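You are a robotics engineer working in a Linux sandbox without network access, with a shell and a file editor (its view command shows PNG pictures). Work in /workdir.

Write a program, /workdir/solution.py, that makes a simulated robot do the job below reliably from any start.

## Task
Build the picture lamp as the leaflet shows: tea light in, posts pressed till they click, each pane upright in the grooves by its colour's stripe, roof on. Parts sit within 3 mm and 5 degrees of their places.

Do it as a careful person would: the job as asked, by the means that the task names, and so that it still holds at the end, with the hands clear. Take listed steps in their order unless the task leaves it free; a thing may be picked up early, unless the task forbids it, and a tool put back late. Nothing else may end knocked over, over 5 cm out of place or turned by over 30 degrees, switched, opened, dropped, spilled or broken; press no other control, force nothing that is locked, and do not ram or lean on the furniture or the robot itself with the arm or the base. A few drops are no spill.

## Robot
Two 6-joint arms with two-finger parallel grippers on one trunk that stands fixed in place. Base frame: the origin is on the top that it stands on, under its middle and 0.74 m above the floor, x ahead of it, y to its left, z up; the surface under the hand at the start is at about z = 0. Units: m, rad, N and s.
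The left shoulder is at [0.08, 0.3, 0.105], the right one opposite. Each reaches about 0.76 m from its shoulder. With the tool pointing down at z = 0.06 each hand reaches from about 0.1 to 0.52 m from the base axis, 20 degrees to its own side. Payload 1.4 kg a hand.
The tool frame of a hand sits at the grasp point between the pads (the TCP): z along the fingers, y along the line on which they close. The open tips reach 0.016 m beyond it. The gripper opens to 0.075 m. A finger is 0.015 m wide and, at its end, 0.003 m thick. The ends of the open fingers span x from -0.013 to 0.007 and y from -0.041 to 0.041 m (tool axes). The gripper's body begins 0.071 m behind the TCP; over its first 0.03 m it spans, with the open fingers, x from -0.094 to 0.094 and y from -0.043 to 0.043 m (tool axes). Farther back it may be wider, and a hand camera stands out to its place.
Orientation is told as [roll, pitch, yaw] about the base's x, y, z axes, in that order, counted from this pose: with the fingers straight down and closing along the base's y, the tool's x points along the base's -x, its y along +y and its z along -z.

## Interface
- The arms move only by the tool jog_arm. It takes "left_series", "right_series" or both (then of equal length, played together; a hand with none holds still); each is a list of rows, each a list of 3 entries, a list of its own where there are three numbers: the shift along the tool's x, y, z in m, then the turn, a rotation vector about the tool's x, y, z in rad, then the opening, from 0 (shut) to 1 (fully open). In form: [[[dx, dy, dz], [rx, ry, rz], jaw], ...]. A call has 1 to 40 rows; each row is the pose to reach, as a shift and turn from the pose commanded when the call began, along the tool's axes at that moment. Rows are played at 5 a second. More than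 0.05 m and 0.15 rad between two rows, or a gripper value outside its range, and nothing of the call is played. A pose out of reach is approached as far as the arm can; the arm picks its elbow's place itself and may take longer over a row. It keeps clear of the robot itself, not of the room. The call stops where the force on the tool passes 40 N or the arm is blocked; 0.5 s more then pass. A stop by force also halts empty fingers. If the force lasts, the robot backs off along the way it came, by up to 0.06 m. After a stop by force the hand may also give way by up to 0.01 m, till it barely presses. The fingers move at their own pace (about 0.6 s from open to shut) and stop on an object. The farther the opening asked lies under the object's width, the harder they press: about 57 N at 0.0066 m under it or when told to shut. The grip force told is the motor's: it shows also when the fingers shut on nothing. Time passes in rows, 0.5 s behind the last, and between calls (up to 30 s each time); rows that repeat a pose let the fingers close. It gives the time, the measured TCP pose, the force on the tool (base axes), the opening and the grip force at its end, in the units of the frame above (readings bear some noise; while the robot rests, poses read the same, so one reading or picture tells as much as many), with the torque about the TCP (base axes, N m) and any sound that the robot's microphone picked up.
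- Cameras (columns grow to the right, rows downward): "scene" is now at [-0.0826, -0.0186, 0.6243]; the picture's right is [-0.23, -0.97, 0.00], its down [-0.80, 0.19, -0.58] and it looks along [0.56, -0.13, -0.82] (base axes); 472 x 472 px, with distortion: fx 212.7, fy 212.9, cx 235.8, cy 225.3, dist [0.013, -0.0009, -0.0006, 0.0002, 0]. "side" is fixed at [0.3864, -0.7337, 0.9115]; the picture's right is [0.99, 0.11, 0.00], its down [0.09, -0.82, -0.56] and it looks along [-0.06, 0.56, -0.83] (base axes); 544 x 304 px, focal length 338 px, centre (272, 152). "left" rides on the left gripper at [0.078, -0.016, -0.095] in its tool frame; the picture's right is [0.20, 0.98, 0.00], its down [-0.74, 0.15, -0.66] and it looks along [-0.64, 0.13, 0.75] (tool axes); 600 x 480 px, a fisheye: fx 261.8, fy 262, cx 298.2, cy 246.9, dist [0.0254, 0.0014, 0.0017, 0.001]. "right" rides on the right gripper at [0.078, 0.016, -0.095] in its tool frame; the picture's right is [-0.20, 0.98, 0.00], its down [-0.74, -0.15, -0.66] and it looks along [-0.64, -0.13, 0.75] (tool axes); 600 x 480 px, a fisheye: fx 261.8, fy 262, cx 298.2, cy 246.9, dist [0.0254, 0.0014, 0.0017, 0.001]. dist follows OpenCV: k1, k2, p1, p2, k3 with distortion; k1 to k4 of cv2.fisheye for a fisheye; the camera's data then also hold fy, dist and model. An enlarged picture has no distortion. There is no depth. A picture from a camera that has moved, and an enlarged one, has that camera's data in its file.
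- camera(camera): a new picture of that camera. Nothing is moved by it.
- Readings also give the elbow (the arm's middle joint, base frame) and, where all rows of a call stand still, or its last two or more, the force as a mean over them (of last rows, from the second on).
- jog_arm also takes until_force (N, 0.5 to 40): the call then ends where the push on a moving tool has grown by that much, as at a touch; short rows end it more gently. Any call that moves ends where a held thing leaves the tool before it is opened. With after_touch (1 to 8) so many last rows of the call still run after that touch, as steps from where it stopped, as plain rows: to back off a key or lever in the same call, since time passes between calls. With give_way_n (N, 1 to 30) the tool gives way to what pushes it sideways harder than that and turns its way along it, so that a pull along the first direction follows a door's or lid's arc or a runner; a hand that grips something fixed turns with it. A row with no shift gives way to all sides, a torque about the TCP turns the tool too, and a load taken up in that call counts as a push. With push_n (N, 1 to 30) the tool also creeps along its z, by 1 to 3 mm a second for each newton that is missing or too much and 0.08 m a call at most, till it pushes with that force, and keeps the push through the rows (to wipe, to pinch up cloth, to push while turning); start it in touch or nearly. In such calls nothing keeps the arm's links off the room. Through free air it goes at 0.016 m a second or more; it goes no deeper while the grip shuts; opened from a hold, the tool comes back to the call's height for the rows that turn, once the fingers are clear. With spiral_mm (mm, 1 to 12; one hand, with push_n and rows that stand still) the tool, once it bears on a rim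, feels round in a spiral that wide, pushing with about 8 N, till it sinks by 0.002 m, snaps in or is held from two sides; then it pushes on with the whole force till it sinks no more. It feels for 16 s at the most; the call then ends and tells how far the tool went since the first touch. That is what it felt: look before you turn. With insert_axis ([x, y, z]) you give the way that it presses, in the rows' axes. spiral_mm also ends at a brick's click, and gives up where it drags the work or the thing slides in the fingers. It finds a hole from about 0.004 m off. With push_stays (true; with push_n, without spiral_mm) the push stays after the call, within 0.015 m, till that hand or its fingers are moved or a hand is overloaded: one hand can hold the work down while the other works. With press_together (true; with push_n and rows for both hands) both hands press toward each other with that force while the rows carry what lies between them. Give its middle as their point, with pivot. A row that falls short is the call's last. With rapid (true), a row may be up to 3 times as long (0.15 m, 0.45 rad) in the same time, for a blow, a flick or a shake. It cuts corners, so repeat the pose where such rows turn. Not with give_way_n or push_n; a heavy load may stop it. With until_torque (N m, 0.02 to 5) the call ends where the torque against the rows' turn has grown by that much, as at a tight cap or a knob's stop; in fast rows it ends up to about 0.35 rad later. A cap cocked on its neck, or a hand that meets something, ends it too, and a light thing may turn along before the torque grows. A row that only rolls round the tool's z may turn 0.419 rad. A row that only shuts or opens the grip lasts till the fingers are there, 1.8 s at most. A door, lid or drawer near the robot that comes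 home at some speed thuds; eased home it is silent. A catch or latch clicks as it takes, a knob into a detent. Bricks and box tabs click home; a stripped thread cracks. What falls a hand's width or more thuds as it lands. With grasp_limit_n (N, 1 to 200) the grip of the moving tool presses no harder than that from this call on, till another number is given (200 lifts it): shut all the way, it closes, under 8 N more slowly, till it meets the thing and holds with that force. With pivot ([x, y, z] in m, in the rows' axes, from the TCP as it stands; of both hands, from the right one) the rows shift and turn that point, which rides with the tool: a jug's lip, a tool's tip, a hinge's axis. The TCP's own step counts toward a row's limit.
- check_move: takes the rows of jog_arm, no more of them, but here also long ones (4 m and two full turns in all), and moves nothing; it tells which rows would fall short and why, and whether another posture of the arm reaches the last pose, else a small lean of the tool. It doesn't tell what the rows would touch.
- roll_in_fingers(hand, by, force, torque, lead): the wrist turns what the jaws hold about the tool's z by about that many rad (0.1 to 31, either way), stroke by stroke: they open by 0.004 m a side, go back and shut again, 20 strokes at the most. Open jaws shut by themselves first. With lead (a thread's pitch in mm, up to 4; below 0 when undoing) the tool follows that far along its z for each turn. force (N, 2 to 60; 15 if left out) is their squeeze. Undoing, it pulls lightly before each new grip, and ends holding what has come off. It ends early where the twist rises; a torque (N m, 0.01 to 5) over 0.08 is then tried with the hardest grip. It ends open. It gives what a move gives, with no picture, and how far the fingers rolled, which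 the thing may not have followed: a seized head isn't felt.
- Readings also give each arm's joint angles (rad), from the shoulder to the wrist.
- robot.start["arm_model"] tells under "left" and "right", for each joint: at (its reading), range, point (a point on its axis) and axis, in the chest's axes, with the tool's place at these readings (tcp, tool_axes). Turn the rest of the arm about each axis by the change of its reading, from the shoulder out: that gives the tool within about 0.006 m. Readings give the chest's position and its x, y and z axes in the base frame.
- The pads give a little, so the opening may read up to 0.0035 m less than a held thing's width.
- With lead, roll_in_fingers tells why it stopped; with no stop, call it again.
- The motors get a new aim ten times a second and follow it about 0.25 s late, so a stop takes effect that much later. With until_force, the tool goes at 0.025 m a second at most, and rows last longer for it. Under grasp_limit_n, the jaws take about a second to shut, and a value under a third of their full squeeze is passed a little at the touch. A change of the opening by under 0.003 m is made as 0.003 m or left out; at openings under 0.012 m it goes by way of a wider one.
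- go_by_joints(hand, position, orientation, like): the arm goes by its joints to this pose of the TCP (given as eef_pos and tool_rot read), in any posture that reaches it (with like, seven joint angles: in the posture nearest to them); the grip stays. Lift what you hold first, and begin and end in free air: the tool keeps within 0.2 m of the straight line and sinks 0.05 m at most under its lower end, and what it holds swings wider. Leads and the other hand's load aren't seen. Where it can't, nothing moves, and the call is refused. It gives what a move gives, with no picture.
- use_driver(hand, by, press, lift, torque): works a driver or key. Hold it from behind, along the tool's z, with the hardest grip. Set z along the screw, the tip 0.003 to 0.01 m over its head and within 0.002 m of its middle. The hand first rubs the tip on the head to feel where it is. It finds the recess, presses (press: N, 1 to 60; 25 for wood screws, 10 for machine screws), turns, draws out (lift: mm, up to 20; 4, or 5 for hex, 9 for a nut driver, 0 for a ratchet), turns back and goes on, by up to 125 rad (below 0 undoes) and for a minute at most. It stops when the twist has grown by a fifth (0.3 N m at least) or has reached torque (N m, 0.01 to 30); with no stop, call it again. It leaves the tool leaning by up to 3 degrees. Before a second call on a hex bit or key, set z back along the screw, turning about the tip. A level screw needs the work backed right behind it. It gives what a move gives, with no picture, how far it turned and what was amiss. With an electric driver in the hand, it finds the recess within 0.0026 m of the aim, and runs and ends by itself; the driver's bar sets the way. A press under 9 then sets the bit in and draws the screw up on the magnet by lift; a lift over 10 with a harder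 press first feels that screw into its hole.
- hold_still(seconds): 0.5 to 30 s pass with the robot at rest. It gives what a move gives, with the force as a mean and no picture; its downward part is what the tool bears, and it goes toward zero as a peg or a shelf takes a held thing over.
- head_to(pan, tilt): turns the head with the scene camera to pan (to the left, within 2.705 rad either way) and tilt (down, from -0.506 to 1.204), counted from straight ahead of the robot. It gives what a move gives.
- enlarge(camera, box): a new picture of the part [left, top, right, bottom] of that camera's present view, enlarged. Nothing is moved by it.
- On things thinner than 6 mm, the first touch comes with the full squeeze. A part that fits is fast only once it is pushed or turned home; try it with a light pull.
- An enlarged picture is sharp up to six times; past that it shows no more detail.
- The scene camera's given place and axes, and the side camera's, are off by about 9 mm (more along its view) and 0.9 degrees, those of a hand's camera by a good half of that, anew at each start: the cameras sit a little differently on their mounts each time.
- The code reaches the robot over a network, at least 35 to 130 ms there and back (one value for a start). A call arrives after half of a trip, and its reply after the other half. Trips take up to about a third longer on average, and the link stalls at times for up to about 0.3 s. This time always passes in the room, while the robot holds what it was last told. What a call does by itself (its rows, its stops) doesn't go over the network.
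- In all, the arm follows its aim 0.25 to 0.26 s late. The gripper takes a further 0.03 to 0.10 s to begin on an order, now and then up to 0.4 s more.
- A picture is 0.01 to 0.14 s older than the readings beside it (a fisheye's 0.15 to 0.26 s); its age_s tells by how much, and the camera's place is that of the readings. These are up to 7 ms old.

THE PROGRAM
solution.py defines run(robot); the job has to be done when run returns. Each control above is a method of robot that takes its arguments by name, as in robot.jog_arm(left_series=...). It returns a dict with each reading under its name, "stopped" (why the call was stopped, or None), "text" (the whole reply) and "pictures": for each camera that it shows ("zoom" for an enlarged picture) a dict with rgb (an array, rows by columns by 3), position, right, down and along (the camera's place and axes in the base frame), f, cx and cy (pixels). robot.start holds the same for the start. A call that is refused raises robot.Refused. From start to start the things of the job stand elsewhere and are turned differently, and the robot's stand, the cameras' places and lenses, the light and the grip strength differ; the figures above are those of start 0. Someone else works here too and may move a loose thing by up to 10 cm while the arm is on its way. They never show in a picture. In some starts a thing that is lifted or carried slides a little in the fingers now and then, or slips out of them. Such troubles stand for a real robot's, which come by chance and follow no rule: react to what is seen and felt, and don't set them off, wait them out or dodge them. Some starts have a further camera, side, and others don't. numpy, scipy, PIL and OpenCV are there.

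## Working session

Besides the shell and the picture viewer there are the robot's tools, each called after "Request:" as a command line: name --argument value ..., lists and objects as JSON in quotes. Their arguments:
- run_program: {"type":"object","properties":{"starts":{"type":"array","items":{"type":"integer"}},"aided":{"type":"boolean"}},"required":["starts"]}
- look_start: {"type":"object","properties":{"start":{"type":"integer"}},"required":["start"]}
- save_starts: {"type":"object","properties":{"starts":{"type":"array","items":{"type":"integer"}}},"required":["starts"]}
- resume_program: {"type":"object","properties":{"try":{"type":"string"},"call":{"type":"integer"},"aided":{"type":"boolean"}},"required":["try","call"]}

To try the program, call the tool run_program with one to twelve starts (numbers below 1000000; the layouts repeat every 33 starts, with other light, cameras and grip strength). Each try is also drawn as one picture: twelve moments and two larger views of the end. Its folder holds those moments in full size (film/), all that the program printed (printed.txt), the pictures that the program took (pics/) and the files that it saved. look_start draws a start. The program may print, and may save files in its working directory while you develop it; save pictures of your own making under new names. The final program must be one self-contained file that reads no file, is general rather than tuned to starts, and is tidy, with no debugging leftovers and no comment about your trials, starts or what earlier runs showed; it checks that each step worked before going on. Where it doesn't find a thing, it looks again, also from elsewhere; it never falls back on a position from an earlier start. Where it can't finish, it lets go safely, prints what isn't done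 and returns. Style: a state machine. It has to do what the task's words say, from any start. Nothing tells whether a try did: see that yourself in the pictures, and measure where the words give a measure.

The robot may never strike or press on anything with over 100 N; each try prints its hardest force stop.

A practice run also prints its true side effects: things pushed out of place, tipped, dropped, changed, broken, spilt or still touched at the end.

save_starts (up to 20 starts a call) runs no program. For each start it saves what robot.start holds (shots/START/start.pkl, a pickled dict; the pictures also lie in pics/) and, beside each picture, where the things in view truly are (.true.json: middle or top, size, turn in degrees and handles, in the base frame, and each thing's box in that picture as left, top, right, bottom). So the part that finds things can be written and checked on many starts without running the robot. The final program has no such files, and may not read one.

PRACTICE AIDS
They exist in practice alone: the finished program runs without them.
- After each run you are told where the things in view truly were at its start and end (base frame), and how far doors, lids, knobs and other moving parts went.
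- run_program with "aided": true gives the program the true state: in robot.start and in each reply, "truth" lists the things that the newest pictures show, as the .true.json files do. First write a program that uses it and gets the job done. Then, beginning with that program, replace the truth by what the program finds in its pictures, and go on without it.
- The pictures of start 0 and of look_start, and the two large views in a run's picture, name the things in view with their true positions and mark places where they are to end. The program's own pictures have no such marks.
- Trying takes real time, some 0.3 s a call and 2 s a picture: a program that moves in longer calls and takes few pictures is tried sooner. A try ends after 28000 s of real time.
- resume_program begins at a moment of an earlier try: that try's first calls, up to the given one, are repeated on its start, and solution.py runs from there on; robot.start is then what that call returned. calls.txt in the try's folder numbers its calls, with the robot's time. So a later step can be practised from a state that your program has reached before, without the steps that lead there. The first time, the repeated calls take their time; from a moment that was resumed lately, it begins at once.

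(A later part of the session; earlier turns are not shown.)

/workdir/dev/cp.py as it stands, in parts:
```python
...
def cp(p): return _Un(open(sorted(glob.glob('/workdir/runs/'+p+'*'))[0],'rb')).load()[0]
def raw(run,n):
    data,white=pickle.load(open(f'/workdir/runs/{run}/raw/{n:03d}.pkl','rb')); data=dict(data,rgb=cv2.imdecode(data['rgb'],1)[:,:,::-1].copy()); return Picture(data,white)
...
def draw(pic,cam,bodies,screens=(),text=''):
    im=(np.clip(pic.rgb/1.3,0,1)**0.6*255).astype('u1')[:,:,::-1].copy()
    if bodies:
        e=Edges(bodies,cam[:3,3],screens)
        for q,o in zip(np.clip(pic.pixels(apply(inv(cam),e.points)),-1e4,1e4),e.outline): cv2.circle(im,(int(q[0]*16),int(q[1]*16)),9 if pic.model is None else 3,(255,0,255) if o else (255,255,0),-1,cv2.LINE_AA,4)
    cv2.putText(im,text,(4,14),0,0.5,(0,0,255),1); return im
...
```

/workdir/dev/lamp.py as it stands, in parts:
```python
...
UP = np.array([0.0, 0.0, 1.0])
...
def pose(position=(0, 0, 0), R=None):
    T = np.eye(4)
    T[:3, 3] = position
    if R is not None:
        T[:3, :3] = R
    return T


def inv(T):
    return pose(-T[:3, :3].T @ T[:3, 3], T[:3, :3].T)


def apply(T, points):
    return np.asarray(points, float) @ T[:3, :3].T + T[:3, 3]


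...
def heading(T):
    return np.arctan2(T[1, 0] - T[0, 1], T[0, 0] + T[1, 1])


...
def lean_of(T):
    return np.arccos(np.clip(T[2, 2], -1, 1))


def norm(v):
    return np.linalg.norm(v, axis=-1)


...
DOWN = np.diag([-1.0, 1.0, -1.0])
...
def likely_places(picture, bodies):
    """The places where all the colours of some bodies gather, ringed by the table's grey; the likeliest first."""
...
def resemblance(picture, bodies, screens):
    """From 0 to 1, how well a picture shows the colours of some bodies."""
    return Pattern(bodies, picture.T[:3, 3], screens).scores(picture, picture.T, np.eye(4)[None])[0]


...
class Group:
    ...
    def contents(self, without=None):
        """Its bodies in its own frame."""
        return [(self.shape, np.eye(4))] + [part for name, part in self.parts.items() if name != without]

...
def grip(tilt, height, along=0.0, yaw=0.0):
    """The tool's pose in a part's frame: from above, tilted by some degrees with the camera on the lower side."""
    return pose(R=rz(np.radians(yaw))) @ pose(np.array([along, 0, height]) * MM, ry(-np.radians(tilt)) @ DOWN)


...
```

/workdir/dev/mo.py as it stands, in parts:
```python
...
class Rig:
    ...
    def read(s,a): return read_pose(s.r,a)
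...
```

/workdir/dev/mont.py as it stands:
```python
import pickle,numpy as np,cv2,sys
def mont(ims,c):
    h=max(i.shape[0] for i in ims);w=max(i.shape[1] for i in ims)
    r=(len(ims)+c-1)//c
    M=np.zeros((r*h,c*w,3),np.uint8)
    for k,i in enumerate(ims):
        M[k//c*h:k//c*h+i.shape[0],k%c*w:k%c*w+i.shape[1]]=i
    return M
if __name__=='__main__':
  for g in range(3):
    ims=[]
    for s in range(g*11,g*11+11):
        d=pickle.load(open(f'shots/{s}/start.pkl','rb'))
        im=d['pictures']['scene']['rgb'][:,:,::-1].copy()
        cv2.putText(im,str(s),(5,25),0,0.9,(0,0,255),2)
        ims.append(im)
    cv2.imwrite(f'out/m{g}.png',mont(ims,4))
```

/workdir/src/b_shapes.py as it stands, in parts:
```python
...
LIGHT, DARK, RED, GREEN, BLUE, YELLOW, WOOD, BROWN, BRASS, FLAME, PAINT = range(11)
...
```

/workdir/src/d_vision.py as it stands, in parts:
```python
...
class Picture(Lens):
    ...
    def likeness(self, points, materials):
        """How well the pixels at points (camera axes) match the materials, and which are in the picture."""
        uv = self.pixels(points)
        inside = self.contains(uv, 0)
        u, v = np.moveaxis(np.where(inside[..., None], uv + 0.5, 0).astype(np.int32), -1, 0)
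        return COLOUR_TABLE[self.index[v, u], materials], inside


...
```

```bash
cd /workdir; grep -h "== reach" runs/02[6-9]*/trace.txt runs/03*/trace.txt | grep pane | awk '{print $9,$11}' | sort | uniq -c; cat > /tmp/t.py <<'E'
exec(open('/workdir/dev/cp.py').read())
job=cp('031_start102/cp/0267_take'); p=job.plan; b=job.bench
print(p.step.name,p.arm.side,np.degrees(lean_of(p.grip@pose(R=DOWN))),p.grip[:3,3],p.cost,np.degrees(job.goal_turn))
for a in b.arms: print(a.side,np.degrees(a.errors[:6]),a.finger_fit)
for g in b.groups: print(g.name,None if g.T is None else (g.T[:3,3],np.degrees(heading(g.T))))
pic=raw('031_start102',148)
bodies=b.lamp.contents()
print([p for p in likely_places(pic,bodies)])
step=0.004
table = np.stack(np.meshgrid(np.arange(-0.1, 0.85, step), np.arange(-0.9, 0.9, step), 0), -1)[:, :, 0]
points = np.vstack([apply(T, shape.faces[:, :3]) for shape, T in bodies])
materials = np.concatenate([shape.faces[:, 6] for shape, _ in bodies]).astype(int)
def density(material, height, radius):
    like, inside = pic.likeness(apply(inv(pic.T), table + UP * height), material)
    return cv2.GaussianBlur(np.where(inside, like, 0.7 * (material == LIGHT)), (0, 0), radius / step)
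ij=np.unravel_index(norm(table-b.lamp.T[:3,3]).argmin(),table.shape[:2])
print((2 * density(LIGHT, 0, 0.1) - density(LIGHT, 0, 0.07))[ij])
for m in set(materials)-{LIGHT}:
    h,r=points[materials == m, 2].mean(), norm(points[materials == m].std(0))
    print(m,h,r,(materials==m).sum(),density(m,h,.7*r)[ij],density(m,h,1.8*r)[ij])
print(resemblance(pic,b.lamp.bodies(),[]))
cv2.imwrite('/workdir/out/a.png',draw(pic,pic.T,b.lamp.bodies()))
E
python3 /tmp/t.py; cat src/b_shapes.py | head -60
```

```text
      2 20 50
      1 20 64
      3 20 80
     11 30 64
     32 30 80
      7 40 64
      3 40 80
      1 45 89
      1 50 88
      2 58 91
blue pane right 50.0 [0.   0.   0.09] 0.9907310154739432 0.0
left [ 0.3   0.17 -0.01 -0.43  1.26 -2.27] 0.9371069182389937
right [0. 0. 0. 0. 0. 0.] 0.961038961038961
base (array([0.42, 0.09, 0.  ]), np.float64(-74.11530296542861))
post holder (array([0.24, 0.29, 0.  ]), np.float64(109.72914316525559))
pane holder (array([ 0.43, -0.23,  0.  ]), np.float64(59.3961023165729))
roof (array([0.43, 0.33, 0.  ]), np.float64(-96.35688461169991))
tea light None
leaflet (array([0.62, 0.02, 0.  ]), np.float64(-81.06603418829364))
[array([0.49, 0.89, 0.  ]), array([0.85, 0.4 , 0.  ]), array([ 0.14, -0.71,  0.  ]), array([-0.01,  0.53,  0.  ]), array([ 0.07, -0.27,  0.  ]), array([ 0.12, -0.34,  0.  ]), array([ 0.07, -0.22,  0.  ]), array([ 0.03, -0.02,  0.  ]), array([ 0.07, -0.32,  0.  ]), array([ 0.68, -0.66,  0.  ])]
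0.74028385
1 0.010297262186986298 0.060510343252404376 791 0.29842262427642113 0.10419406573322795
2 0.019554878636769073 0.017906948817361632 16 0.0013691194506037488 0.05170004346120533
3 0.019582790904756286 0.018492879326852032 14 0.0158318810662835 0.03315059153724722
4 0.019557167447178232 0.020536131727999035 16 0.012113065179052536 0.03498929086144276
5 0.019600000000000003 0.013806217154431963 12 0.01272193710296498 0.01510063534003506
7 0.062406344997996785 0.07484581827866582 1764 0.18949762504622658 0.1449637615608334
9 0.04389086032753849 0.004993254151836566 9 0.0012503151883754976 0.0181971988705814
0.45158094779850166
# ---------------------------------------------------------------- colours

LIGHT, DARK, RED, GREEN, BLUE, YELLOW, WOOD, BROWN, BRASS, FLAME, PAINT = range(11)
PANE_COLOURS = {RED: "red", GREEN: "green", BLUE: "blue", YELLOW: "yellow"}
# Per material: the range of its brightness (the table's is 1), its tint as (R-G, G-B) / (R+G+B),
# the range of that tint's strength, and how far a tint may stray.
MATERIALS = {
    LIGHT: ((0.55, 1.6), (0.0, 0.0), (0, 1), 0.022),
    DARK: ((0.0, 0.42), (0.0, -0.005), (0, 1), 0.03),
    RED: ((0.12, 0.7), (0.40, 0.0), (0.55, 1.3), 0.04),
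    GREEN: ((0.12, 0.65), (-0.2, 0.17), (0.45, 1.4), 0.04),
    BLUE: ((0.15, 0.75), (-0.1, -0.23), (0.5, 1.4), 0.04),
    YELLOW: ((0.3, 1.0), (0.07, 0.29), (0.65, 1.25), 0.028),
    WOOD: ((0.42, 1.0), (0.06, 0.09), (0.75, 1.4), 0.018),
    BROWN: ((0.06, 0.5), (0.125, 0.07), (0.5, 1.4), 0.025),
    BRASS: ((0.08, 0.6), (0.11, 0.27), (0.65, 1.3), 0.035),
    FLAME: ((0.55, 1.2), (0.12, 0.18), (0.7, 1.35), 0.022),
}
LEVELS, BRIGHTEST = 64, 1.6


def colour_table():
    """For each colour, how likely each material is to show it; PAINT is any of the panes' colours."""
    steps = ((np.arange(LEVELS, dtype=np.float32) + 0.5) / LEVELS) ** 2 * BRIGHTEST
    r, g, b = (c.ravel() for c in np.meshgrid(steps, steps, steps, indexing="ij"))
    level = (r + g + b) / 3
    tint = np.stack([r - g, g - b], 1) / (3 * level + 0.06)[:, None]
    table = np.zeros((len(level), len(MATERIALS)), np.float32)
    for material, (levels, middle, strengths, spread) in MATERIALS.items():
        middle = np.array(middle)
        strength = np.clip(tint @ middle / (middle @ middle + 1e-9), *strengths)
        stray = norm(tint - strength[:, None] * middle) / (spread + 0.002 / (level + 0.03))
        shade = (level - np.clip(level, *levels)) / 0.05
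        table[:, material] = np.exp(-0.5 * (stray ** 2 + shade ** 2))
    table /= 0.05 + table.sum(1, keepdims=True)
    return np.column_stack([table, table[:, list(PANE_COLOURS)].sum(1)])


COLOUR_TABLE = colour_table()


def colour_index(rgb):
    steps = np.minimum(np.sqrt(np.maximum(rgb, 0) / BRIGHTEST) * LEVELS, LEVELS - 1).astype(np.int32)
    return (steps[..., 0] * LEVELS + steps[..., 1]) * LEVELS + steps[..., 2]


# ---------------------------------------------------------------- shapes

def oblong(x0, x1, y0, y1, z):
    return np.array([[x0, y0, z], [x1, y0, z], [x1, y1, z], [x0, y1, z]]) * MM


def square(half, z):
    return oblong(-half, half, -half, half, z)


def circle(radius, z, count=36):
    a = np.arange(count) * 2 * np.pi / count
    return np.stack([radius * np.cos(a), radius * np.sin(a), np.full(count, z)], 1) * MM
```

View /workdir/out/a.png

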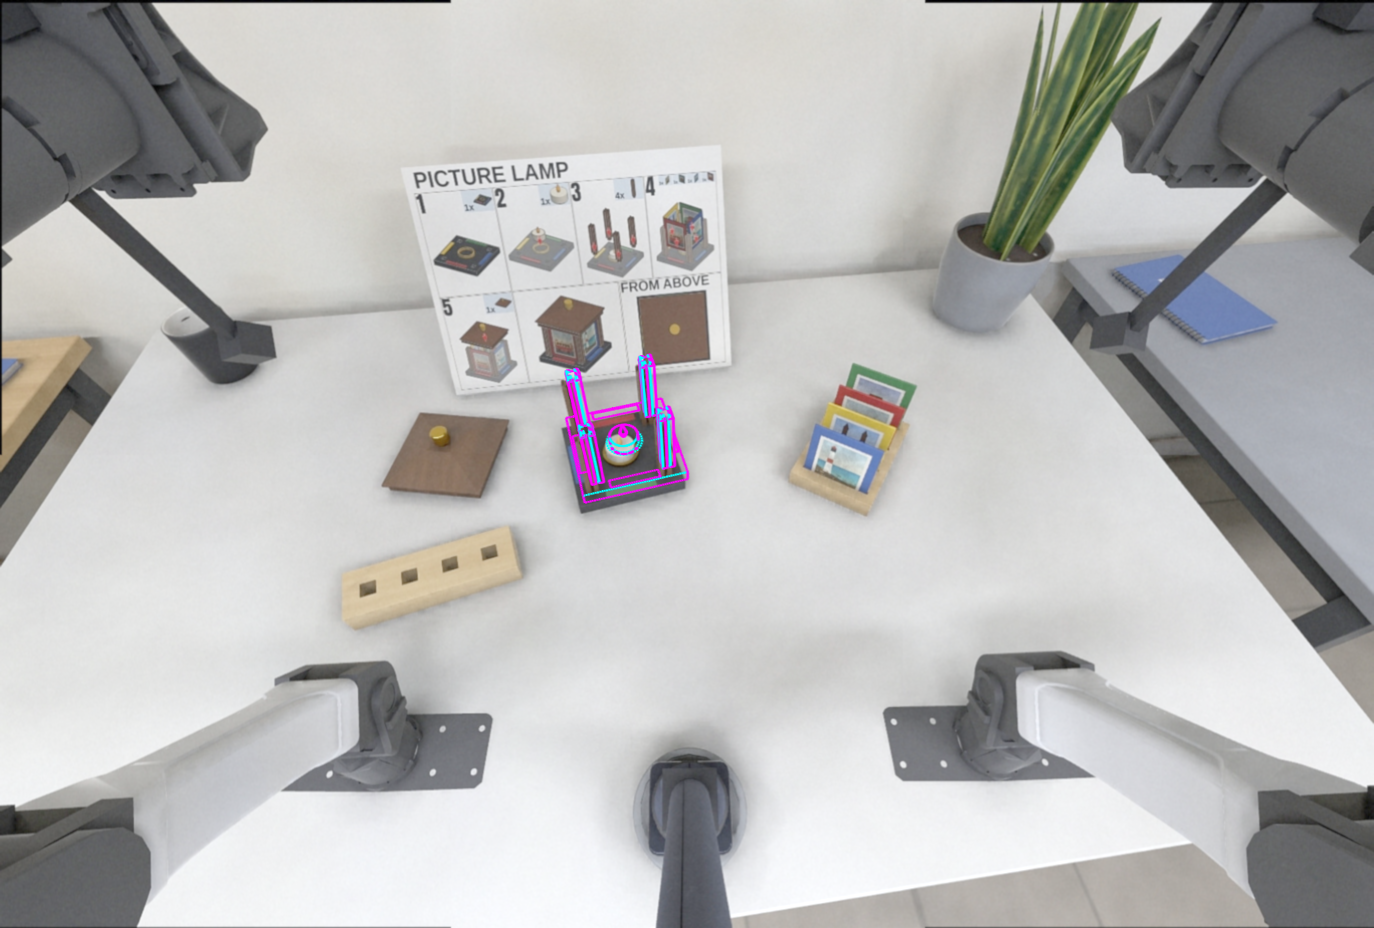

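```bash
cd /workdir; grep -n "SLIP\|SETBACK\|== withdraw" runs/031*/trace.txt | cut -c1-170; grep "c53[0-9]\|c54[0-9]" runs/031_start100/trace.txt | cut -c1-180; grep "find pic" runs/031_start100/trace.txt | head -7
```

```text
runs/031_start100/trace.txt:505:  461 c426 SLIP [ -0.0  -0.2   1.0 |  0.0 -0.0 -0.2] 0.97 
runs/031_start100/trace.txt:545:  488 c464 SLIP [ -9.0   0.3  -1.5 | -0.3  4.2  0.0] 0.52 touched
runs/031_start100/trace.txt:582:  520 c485 SLIP [ -0.0   0.5  -6.2 | -0.2  0.0  0.5] 0.93 
runs/031_start100/trace.txt:622:  547 c523 SLIP [  0.0  -0.0   0.0 | -0.6  8.1  0.0] 0.36 touched
runs/031_start100/trace.txt:646:  568 c536 !! SETBACK Setback('the roof is not where it was')
runs/031_start102/trace.txt:317:  280 c270 !! SETBACK Setback('the base is not where it was')
runs/031_start102/trace.txt:336:  464 c323 !! SETBACK Setback('the base cannot be found')
runs/031_start102/trace.txt:355:  658 c376 !! SETBACK Setback('the base cannot be found')
runs/031_start102/trace.txt:374:  846 c429 !! SETBACK Setback('the base cannot be found')
runs/031_start102/trace.txt:393: 1036 c482 !! SETBACK Setback('the base cannot be found')
runs/031_start102/trace.txt:412: 1226 c535 !! SETBACK Setback('the base cannot be found')
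runs/031_start102/trace.txt:431: 1415 c588 !! SETBACK Setback('the base cannot be found')
runs/031_start102/trace.txt:450: 1594 c641 !! SETBACK Setback('the base cannot be found')
runs/031_start105/trace.txt:43:   50 c037 SLIP [ -0.0  -0.0  -0.0 |  0.2 -1.2 -0.1] 0.90 
runs/031_start105/trace.txt:141:  112 c118 == withdraw
runs/031_start105/trace.txt:623:  493 c535 SLIP [  0.0  -0.2   0.0 | -0.1 11.1 -0.0] 0.14 touched
runs/031_start109/trace.txt:505:  423 c411 SLIP [ -0.0  -0.5  -0.0 | -0.2 -2.8  0.2] 0.85 
runs/031_start109/trace.txt:524:  432 c427 SLIP [ -0.0   0.0  -1.5 |  0.0  0.0 -0.0] 0.85 touched
runs/031_start109/trace.txt:529:  438 c434 SLIP [  0.0  -0.0   4.3 | -0.0  0.0 -0.0] 0.87 touched
runs/031_start109/trace.txt:534:  441 c439 SLIP [  0.0  -0.0  -0.0 |  0.3 10.3 -0.2] 0.90 touched
runs/031_start109/trace.txt:536:  441 c439 == withdraw
runs/031_start109/trace.txt:554:  450 c455 SLIP [  0.0  -0.1   1.0 |  0.2  0.0  0.1] 0.89 touched
runs/031_start109/trace.txt:559:  454 c461 SLIP [ -0.0   0.5   0.0 | -0.2  2.2 -0.8] 0.90 touched
runs/031_start109/trace.txt:573:  463 c474 SLIP [  0.0   0.1  -1.5 | -0.2 -0.0 -0.2] 0.90 touched
runs/031_start111/trace.txt:52:   54 c046 SLIP [ -0.0   0.0  -0.0 |  0.3 -1.3 -0.1] 0.88 touched
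runs/031_start111/trace.txt:195:  159 c163 SLIP [  0.0   0.0   0.0 | -0.6 -3.0  0.2] 0.77 touched
runs/031_start111/trace.txt:352:  307 c292 SLIP [  0.0  -0.0  -0.0 |  0.6 -1.2  1.2] 0.82 
runs/031_start111/trace.txt:475:  387 c397 SLIP [ -0.0   0.4  -0.0 |  0.3  2.6  0.4] 0.93 touched
runs/031_start132/trace.txt:121:   93 c094 SLIP [ -0.0   0.2  -1.8 |  0.1 -0.0 -0.1] 0.85 
runs/031_start132/trace.txt:646:  503 c524 SLIP [ -0.0   0.1   0.0 | -0.3 10.9 -0.1] 0.66 touched
runs/031_start132/trace.txt:648:  503 c524 == withdraw
runs/031_start132/trace.txt:652:  513 c532 SLIP [ -0.0  -0.1  -0.0 |  0.3 -10.9 -0.1] 0.90 touched
  555 c530    fit 282 sup 0.83/1400 [  0.8  -1.5  -0.3 | -0.0  0.1 -0.1] sd [0.  0.  0.1] match 0.80
  555 c530    kf right base chi 0.9 off [-0.1  0.4 -0.1  1.6 -0.8  0.5] slop [  1.3  -0.4   0.9 | -0.1 -0.5 -0.1] at [358.6  39.7] -151.7
  555 c530    fit 283 sup 0.97/126 [  0.4   0.4  -0.0 | -0.1 -0.4 -0.1] sd [33.6 42.8 12.3] match 0.97
  555 c530    fit 284 sup 0.97/96 [ -0.2   0.1  -1.2 |  0.7 -1.8 -0.1] sd [239.1 320.1  75.5] match 0.97
  555 c530    fit 285 sup 0.97/134 [  0.9  -0.2   0.3 | -1.5  1.3 -0.3] sd [4.8 7.  1.2] match 0.97
  555 c530    fit 286 sup 0.98/96 [  0.1   0.1  -0.1 |  0.5  0.2 -0.8] sd [464.4 887.3  82.4] match 0.98
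  555 c530    fit 287 sup 0.97/116 [  0.4   0.2  -0.8 | -0.7 -0.4  0.6] sd [32.9 40.7 12. ] match 0.97
  555 c530 part base green pane 0.97 [ -0.5  -0.2  -0.0 |  0.3  0.3 -0.1]
  555 c530 == choose
  555 c530 == reach roof left tilt 30 z 54 cost 0.39
  565 c533    fit 288 sup 0.93/297 [  2.1   1.2  -1.4 |  0.1  0.1  0.3] sd [0.1 0.1 0.2] match 0.83
  565 c533    fit 289 sup 0.93/297 [  0.0   0.0  -0.0 |  0.0 -0.0  0.0] sd [0.1 0.1 0.2] match 0.83
  565 c533    kf left roof chi 0.7 off [-0.   0.1 -0.1 -0.1 -0.9 -2.1] slop [ -0.0   0.1   2.0 | -0.1 -0.1 -0.1] at [507.3 203.1] -81.5
  568 c536    fit 290 sup 0.12/576 [  1.3  -3.1  -1.4 |  1.6 -0.3  0.4] sd [1.4 0.2 1.3] match 0.12
  568 c536    fit 291 sup 0.25/286 [ -4.5   4.7   6.0 | -0.1  1.2 -2.0] sd [0.6 0.2 0.9] match 0.21
  568 c536    fit 292 sup 0.26/574 [  0.4   0.1  -0.2 | -0.3 -0.1 -0.6] sd [0.4 0.1 0.5] match 0.22
  568 c536    fit 293 sup 0.22/287 [ -0.1   4.5  -1.8 | -0.2 -0.7  0.6] sd [0.5 0.2 0.8] match 0.19
  568 c536    fit 294 sup 0.27/574 [  0.8   0.6  -0.1 |  0.9 -0.5 -0.7] sd [0.4 0.1 0.5] match 0.23
  568 c536 !! SETBACK Setback('the roof is not where it was')
  568 c536 == recover
  569 c537    jog left 1 {'grasp_limit_n': 200} F [-0.3, -0.3, 2.2] open 0.0441 {}
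  572 c538 == survey
  577 c546 find pic 300 [140. 140.  22.] 0.62 [336.8  42.4  -2.1] -152
  577 c546 find pic 300 [189.6  59.6  29.8] 0.85 [340.2 351.8   4.5] -108
  577 c546 find pic 300 [109.8 159.8  23.9] 0.85 [ 209.1 -105.4   -2.2] -146
  577 c546 find pic 300 [132.  132.   55.2] 0.74 [513.1 126.3  -4.7] -82
  577 c546 find pic 300 [102.   50.4  89.3] 0.72 [ 398.4 -216.3    6.3] -133
  577 c546 == choose
  577 c546 == reach roof left tilt 30 z 54 cost 0.49
  588 c548    fit 295 sup 0.97/297 [  1.3  -3.3  -2.4 |  0.5 -0.0  0.3] sd [0.1 0.2 0.2] match 0.86
  588 c548    fit 296 sup 0.97/297 [  0.0  -0.0   0.0 |  0.0  0.0  0.0] sd [0.1 0.2 0.2] match 0.86
  588 c548    kf left roof chi 4.3 off [ 0.   0.  -0.1 -0.1 -0.9 -2. ] slop [ -0.5   0.1   2.4 | -0.5  0.0 -0.0] at [530.  122.2] -82.2
   16 c014 find pic 4 [140. 140.  22.] 0.76 [339.3  42.8  -1.9] -132
   16 c014 find pic 4 [189.6  59.6  29.8] 0.73 [342.1 353.9   0.8] -108
   16 c014 find pic 4 [109.8 159.8  23.9] 0.66 [ 208.  -104.7    0.6] 34
   16 c014 find pic 4 [132.  132.   55.2] 0.80 [489.  206.2  -3.9] -82
   16 c014 find pic 4 [38. 38. 36.] 0.74 [ 79.1 119.1  -2.6] -0
   16 c014 find pic 4 [102.   50.4  89.3] 0.72 [ 398.5 -216.3    6.2] -132
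  577 c546 find pic 300 [140. 140.  22.] 0.62 [336.8  42.4  -2.1] -152
```

```bash
cd /workdir; sed -n 536,550p runs/031_start100/trace.txt | grep -v " kf " | cut -c1-200; echo; sed -n 636,660p runs/031_start132/trace.txt | grep -v " kf "| cut -c1-200; echo; sed -n 519,540p runs/031_start109/trace.txt | grep -v " kf "| cut -c1-200; echo;  sed -n 617,626p runs/031_start105/trace.txt | grep -v " kf "| cut -c1-200
```

```text
  482 c456    fit 241 sup 0.98/207 [  0.0  -0.0   0.0 |  0.0  0.0 -0.0] sd [0.5 0.6 0.7] match 0.98
  482 c456 watch [-0.4 -0.4 63.2] rot [-0.2  0.2 -0. ] F [6.1 4.6 3. ] lag [0.3 0.2 1. ] inhand [  0.2  -0.2  -0.8 | -0.0  0.1 -0.2] open 2.1
  485 c459    fit 242 sup 0.85/1029 [ -0.4  -0.0  -0.1 |  0.0  0.0 -0.0] sd [0.  0.  0.1] match 0.85
  485 c460    fit 243 sup 0.95/112 [  0.0  -0.0   0.0 |  0.0  0.0 -0.0] sd [0.6 1.2 1.1] match 0.95
  485 c460 watch [-0.4 -0.5 30.9] rot [-0.2  0.3  0. ] F [4.9 2.5 1.9] lag [-0.   0.4  1.3] inhand [  0.2  -0.2  -0.8 |  0.0  0.1 -0.2] open 2.1
  488 c463    fit 244 sup 0.86/861 [ -0.1   0.1  -0.3 |  0.0  0.0  0.1] sd [0.  0.  0.1] match 0.86
  488 c464    fit 245 sup 0.52/96 [  0.0   0.0  -0.0 | -0.0 -0.0  0.0] sd [ 6.2 19.3 11.8] match 0.52
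  488 c464 SLIP [ -9.0   0.3  -1.5 | -0.3  4.2  0.0] 0.52 touched
  488 c464 watch [-15.1   0.2   2.2] rot [0.1 4.5 0.1] F [4.7 3.6 3.6] lag [0.1 0.1 0.2] inhand [ 14.6   0.4  -4.7 | -0.3  4.4 -0.2] open 2.1
  488 c464 == set_down
  490 c465 == release
  491 c466    jog left 1 {'grasp_limit_n': 200} F [-0.3, 0.3, -0.7] open 0.0221 {}
  493 c467 == inspect

  498 c516    fit 296 sup 0.87/198 [  0.0  -0.0   0.0 | -0.0 -0.0  0.0] sd [0.1 0.5 0.2] match 0.87
  498 c516 watch [ 0.3 -0.1 64.5] rot [-0.1 -0.   0.3] F [ 0.2 -3.4  0.7] lag [-0.6 -0.4 -0.4] inhand [  0.7  -0.3  -1.2 |  0.2  0.4  0.3] open 2.0
  501 c519    fit 297 sup 0.88/1265 [ -0.1  -0.7  -0.0 |  0.1  0.0 -0.1] sd [0.  0.  0.1] match 0.87
  501 c520    fit 298 sup 0.88/146 [  0.0   0.0   0.0 | -0.0 -0.0 -0.0] sd [0.1 0.7 0.2] match 0.88
  501 c520 watch [ 0.2 -0.2 32.6] rot [-0.1 -0.   0.1] F [-0.7 -0.5  1.3] lag [ 0.5 -0.1 -0.7] inhand [  0.7  -0.2  -1.2 |  0.2  0.4  0.5] open 2.0
  503 c523    fit 299 sup 0.91/942 [ -0.3   0.9   0.0 |  0.1  0.1  0.1] sd [0.  0.  0.1] match 0.88
  503 c524    fit 300 sup 0.67/87 [ -0.0  -0.0   0.0 | -0.0  0.0  0.0] sd [1.2 5.6 2.4] match 0.67
  503 c524 SLIP [ -0.0   0.1   0.0 | -0.3 10.9 -0.1] 0.66 touched
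  503 c524 watch [-8.2 -0.3 10. ] rot [-0.1 10.9  0.2] F [ 1.1 -0.3  1.6] lag [-1.2  0.  -0.9] inhand [  9.1   0.0  -5.4 | -0.0 11.3  0.4] open 2.0
  503 c524 == withdraw
  513 c531    fit 301 sup 0.83/1737 [  0.4  -0.7  -0.4 | -0.0 -0.1  0.0] sd [0.  0.  0.1] match 0.78
  513 c532    fit 302 sup 0.90/273 [  0.0   0.0   0.0 |  0.0 -0.0  0.0] sd [0.1 0.3 0.2] match 0.90
  513 c532 SLIP [ -0.0  -0.1  -0.0 |  0.3 -10.9 -0.1] 0.90 touched
  513 c532 watch [ 1.  -0.8 96.5] rot [0.5 0.  0.1] F [-2.   1.2 -2.9] lag [-0.6  0.1  0.7] inhand [  0.7  -0.3  -1.2 |  0.2  0.4  0.3] open 2.0
  513 c532 == line_up
  516 c535    fit 303 sup 0.83/1532 [  0.3  -0.6  -0.1 |  0.1  0.0 -0.2] sd [0.  0.  0.1] match 0.79
  516 c536    fit 304 sup 0.88/318 [  0.0   0.0   0.0 | -0.0 -0.0  0.0] sd [0.1 0.2 0.2] match 0.88
  516 c536 watch [  0.   -1.3 102.4] rot [ 0.1 -5.6  0. ] F [ 0.4 -0.5 -2.2] lag [1.7 1.7 0.5] inhand [  0.7  -0.3  -1.2 |  0.2  0.4  0.3] open 2.0
  517 c539    fit 305 sup 0.84/1613 [ -0.0  -0.0  -0.0 | -0.0  0.0 -0.0] sd [0.  0.  0.1] match 0.81

  431 c423 watch [  1.1  -0.3 101.8] rot [ 0.1 -6.3  0.2] F [-0.8  1.7  1.8] lag [0.5 0.7 0. ] inhand [ -3.0  -0.2   2.5 | -0.2 -2.6  0.2] open 2.1
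  431 c423 == enter
  432 c426    fit 233 sup 0.85/781 [ -0.1   0.1  -0.0 | -0.0  0.0 -0.0] sd [0.1 0.1 0.1] match 0.82
  432 c427    fit 234 sup 0.86/272 [  0.0  -0.0   0.0 | -0.0  0.0  0.0] sd [0.9 0.5 0.3] match 0.86
  432 c427 SLIP [ -0.0   0.0  -1.5 |  0.0  0.0 -0.0] 0.85 touched
  432 c427 watch [ 1.8 -0.1 95.7] rot [ 0.2 -6.2  0.1] F [-1.3  1.7  2.9] lag [ 0.2  0.3 -0.4] inhand [ -2.1  -0.2   3.7 | -0.2 -2.6  0.1] open 2.1
  438 c433    fit 235 sup 0.84/789 [ -0.5   0.2  -0.7 |  0.0  0.3  0.0] sd [0.1 0.1 0.1] match 0.83
  438 c434    fit 236 sup 0.87/267 [  0.0   0.0   0.0 |  0.0 -0.0 -0.0] sd [0.7 0.4 0.2] match 0.87
  438 c434 SLIP [  0.0  -0.0   4.3 | -0.0  0.0 -0.0] 0.87 touched
  438 c434 watch [-2.9  2.3 99.6] rot [ 0.9 -6.5  0.2] F [-2.4  1.2  8. ] lag [-0.3 -1.4 -2. ] inhand [ -4.7  -0.2   0.3 | -0.2 -2.6  0.1] open 2.1
  441 c438    fit 237 sup 0.85/809 [ -1.0   0.6  -0.6 |  0.1  0.2 -0.1] sd [0.1 0.  0.1] match 0.81
  441 c439    fit 238 sup 0.90/274 [  0.0   0.0   0.0 |  0.0  0.0 -0.0] sd [0.7 0.4 0.3] match 0.90
  441 c439 SLIP [  0.0  -0.0  -0.0 |  0.3 10.3 -0.2] 0.90 touched
  441 c439 watch [-4.3  2.1 99.4] rot [ 0.3  8.3 -0.4] F [-1.9 -0.3  6.1] lag [-5.8 -1.1 -6.1] inhand [  5.5  -0.7  -9.0 |  0.1  7.6 -0.0] open 2.1
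  441 c439 == withdraw
  443 c442    fit 239 sup 0.90/780 [  0.8  -0.6   0.9 | -0.1 -0.3  0.0] sd [0.1 0.  0.1] match 0.86
  443 c443    fit 240 sup 0.88/313 [  0.0  -0.0   0.0 | -0.0 -0.0  0.0] sd [0.4 0.2 0.2] match 0.88
  443 c443 watch [ -3.4   3.6 108.3] rot [ 0.8  8.3 -0.7] F [-0.4  0.6 -3.1] lag [-1.2 -0.6 -0.5] inhand [  5.5  -0.7  -9.0 |  0.2  7.6  0.3] open 2.1

  490 c531    fit 281 sup 0.98/94 [ -0.0  -0.0   0.0 |  0.0  0.0 -0.0] sd [0.3 1.7 0.3] match 0.98
  490 c531 watch [-0.6  0.  30.5] rot [0.3 0.3 0.2] F [ 2.5 -5.5  1.6] lag [0.1 0.  1.9] inhand [ -0.1   0.7  -1.1 | -0.4 -0.0  0.5] open 2.1
  493 c534    fit 282 sup 0.86/704 [  0.2  -0.5  -0.7 | -0.0  0.1  0.0] sd [0.  0.  0.1] match 0.84
  493 c535    fit 283 sup 0.14/71 [  0.0  -0.0   0.0 | -0.0  0.0  0.0] sd [284.6 959.1  23.7] match 0.14
  493 c535 SLIP [  0.0  -0.2   0.0 | -0.1 11.1 -0.0] 0.14 touched
  493 c535 watch [-0.9 -0.1  1. ] rot [0.1 0.3 0.1] F [ 0.7 -0.5  1.9] lag [ 1.   0.4 -0.1] inhand [ -0.1   0.7  -1.1 | -0.4 -0.0  0.5] open 2.1
  493 c535 == set_down
  495 c536 == release
```

```bash
cd /workdir; python3 - <<'E'
import cv2, numpy as np
ims=[cv2.imread(f'runs/031_start{s}/fits/{n:03d}.jpg') for s,n in ((100,245),(132,300),(105,283))]
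w=max(i.shape[1] for i in ims)
im=np.vstack([np.pad(i,((0,0),(0,w-i.shape[1]),(0,0))) for i in ims])
cv2.imwrite('out/a.png',cv2.resize(im,None,fx=.8,fy=.8,interpolation=cv2.INTER_AREA))
E
```

```text
(no output)
```

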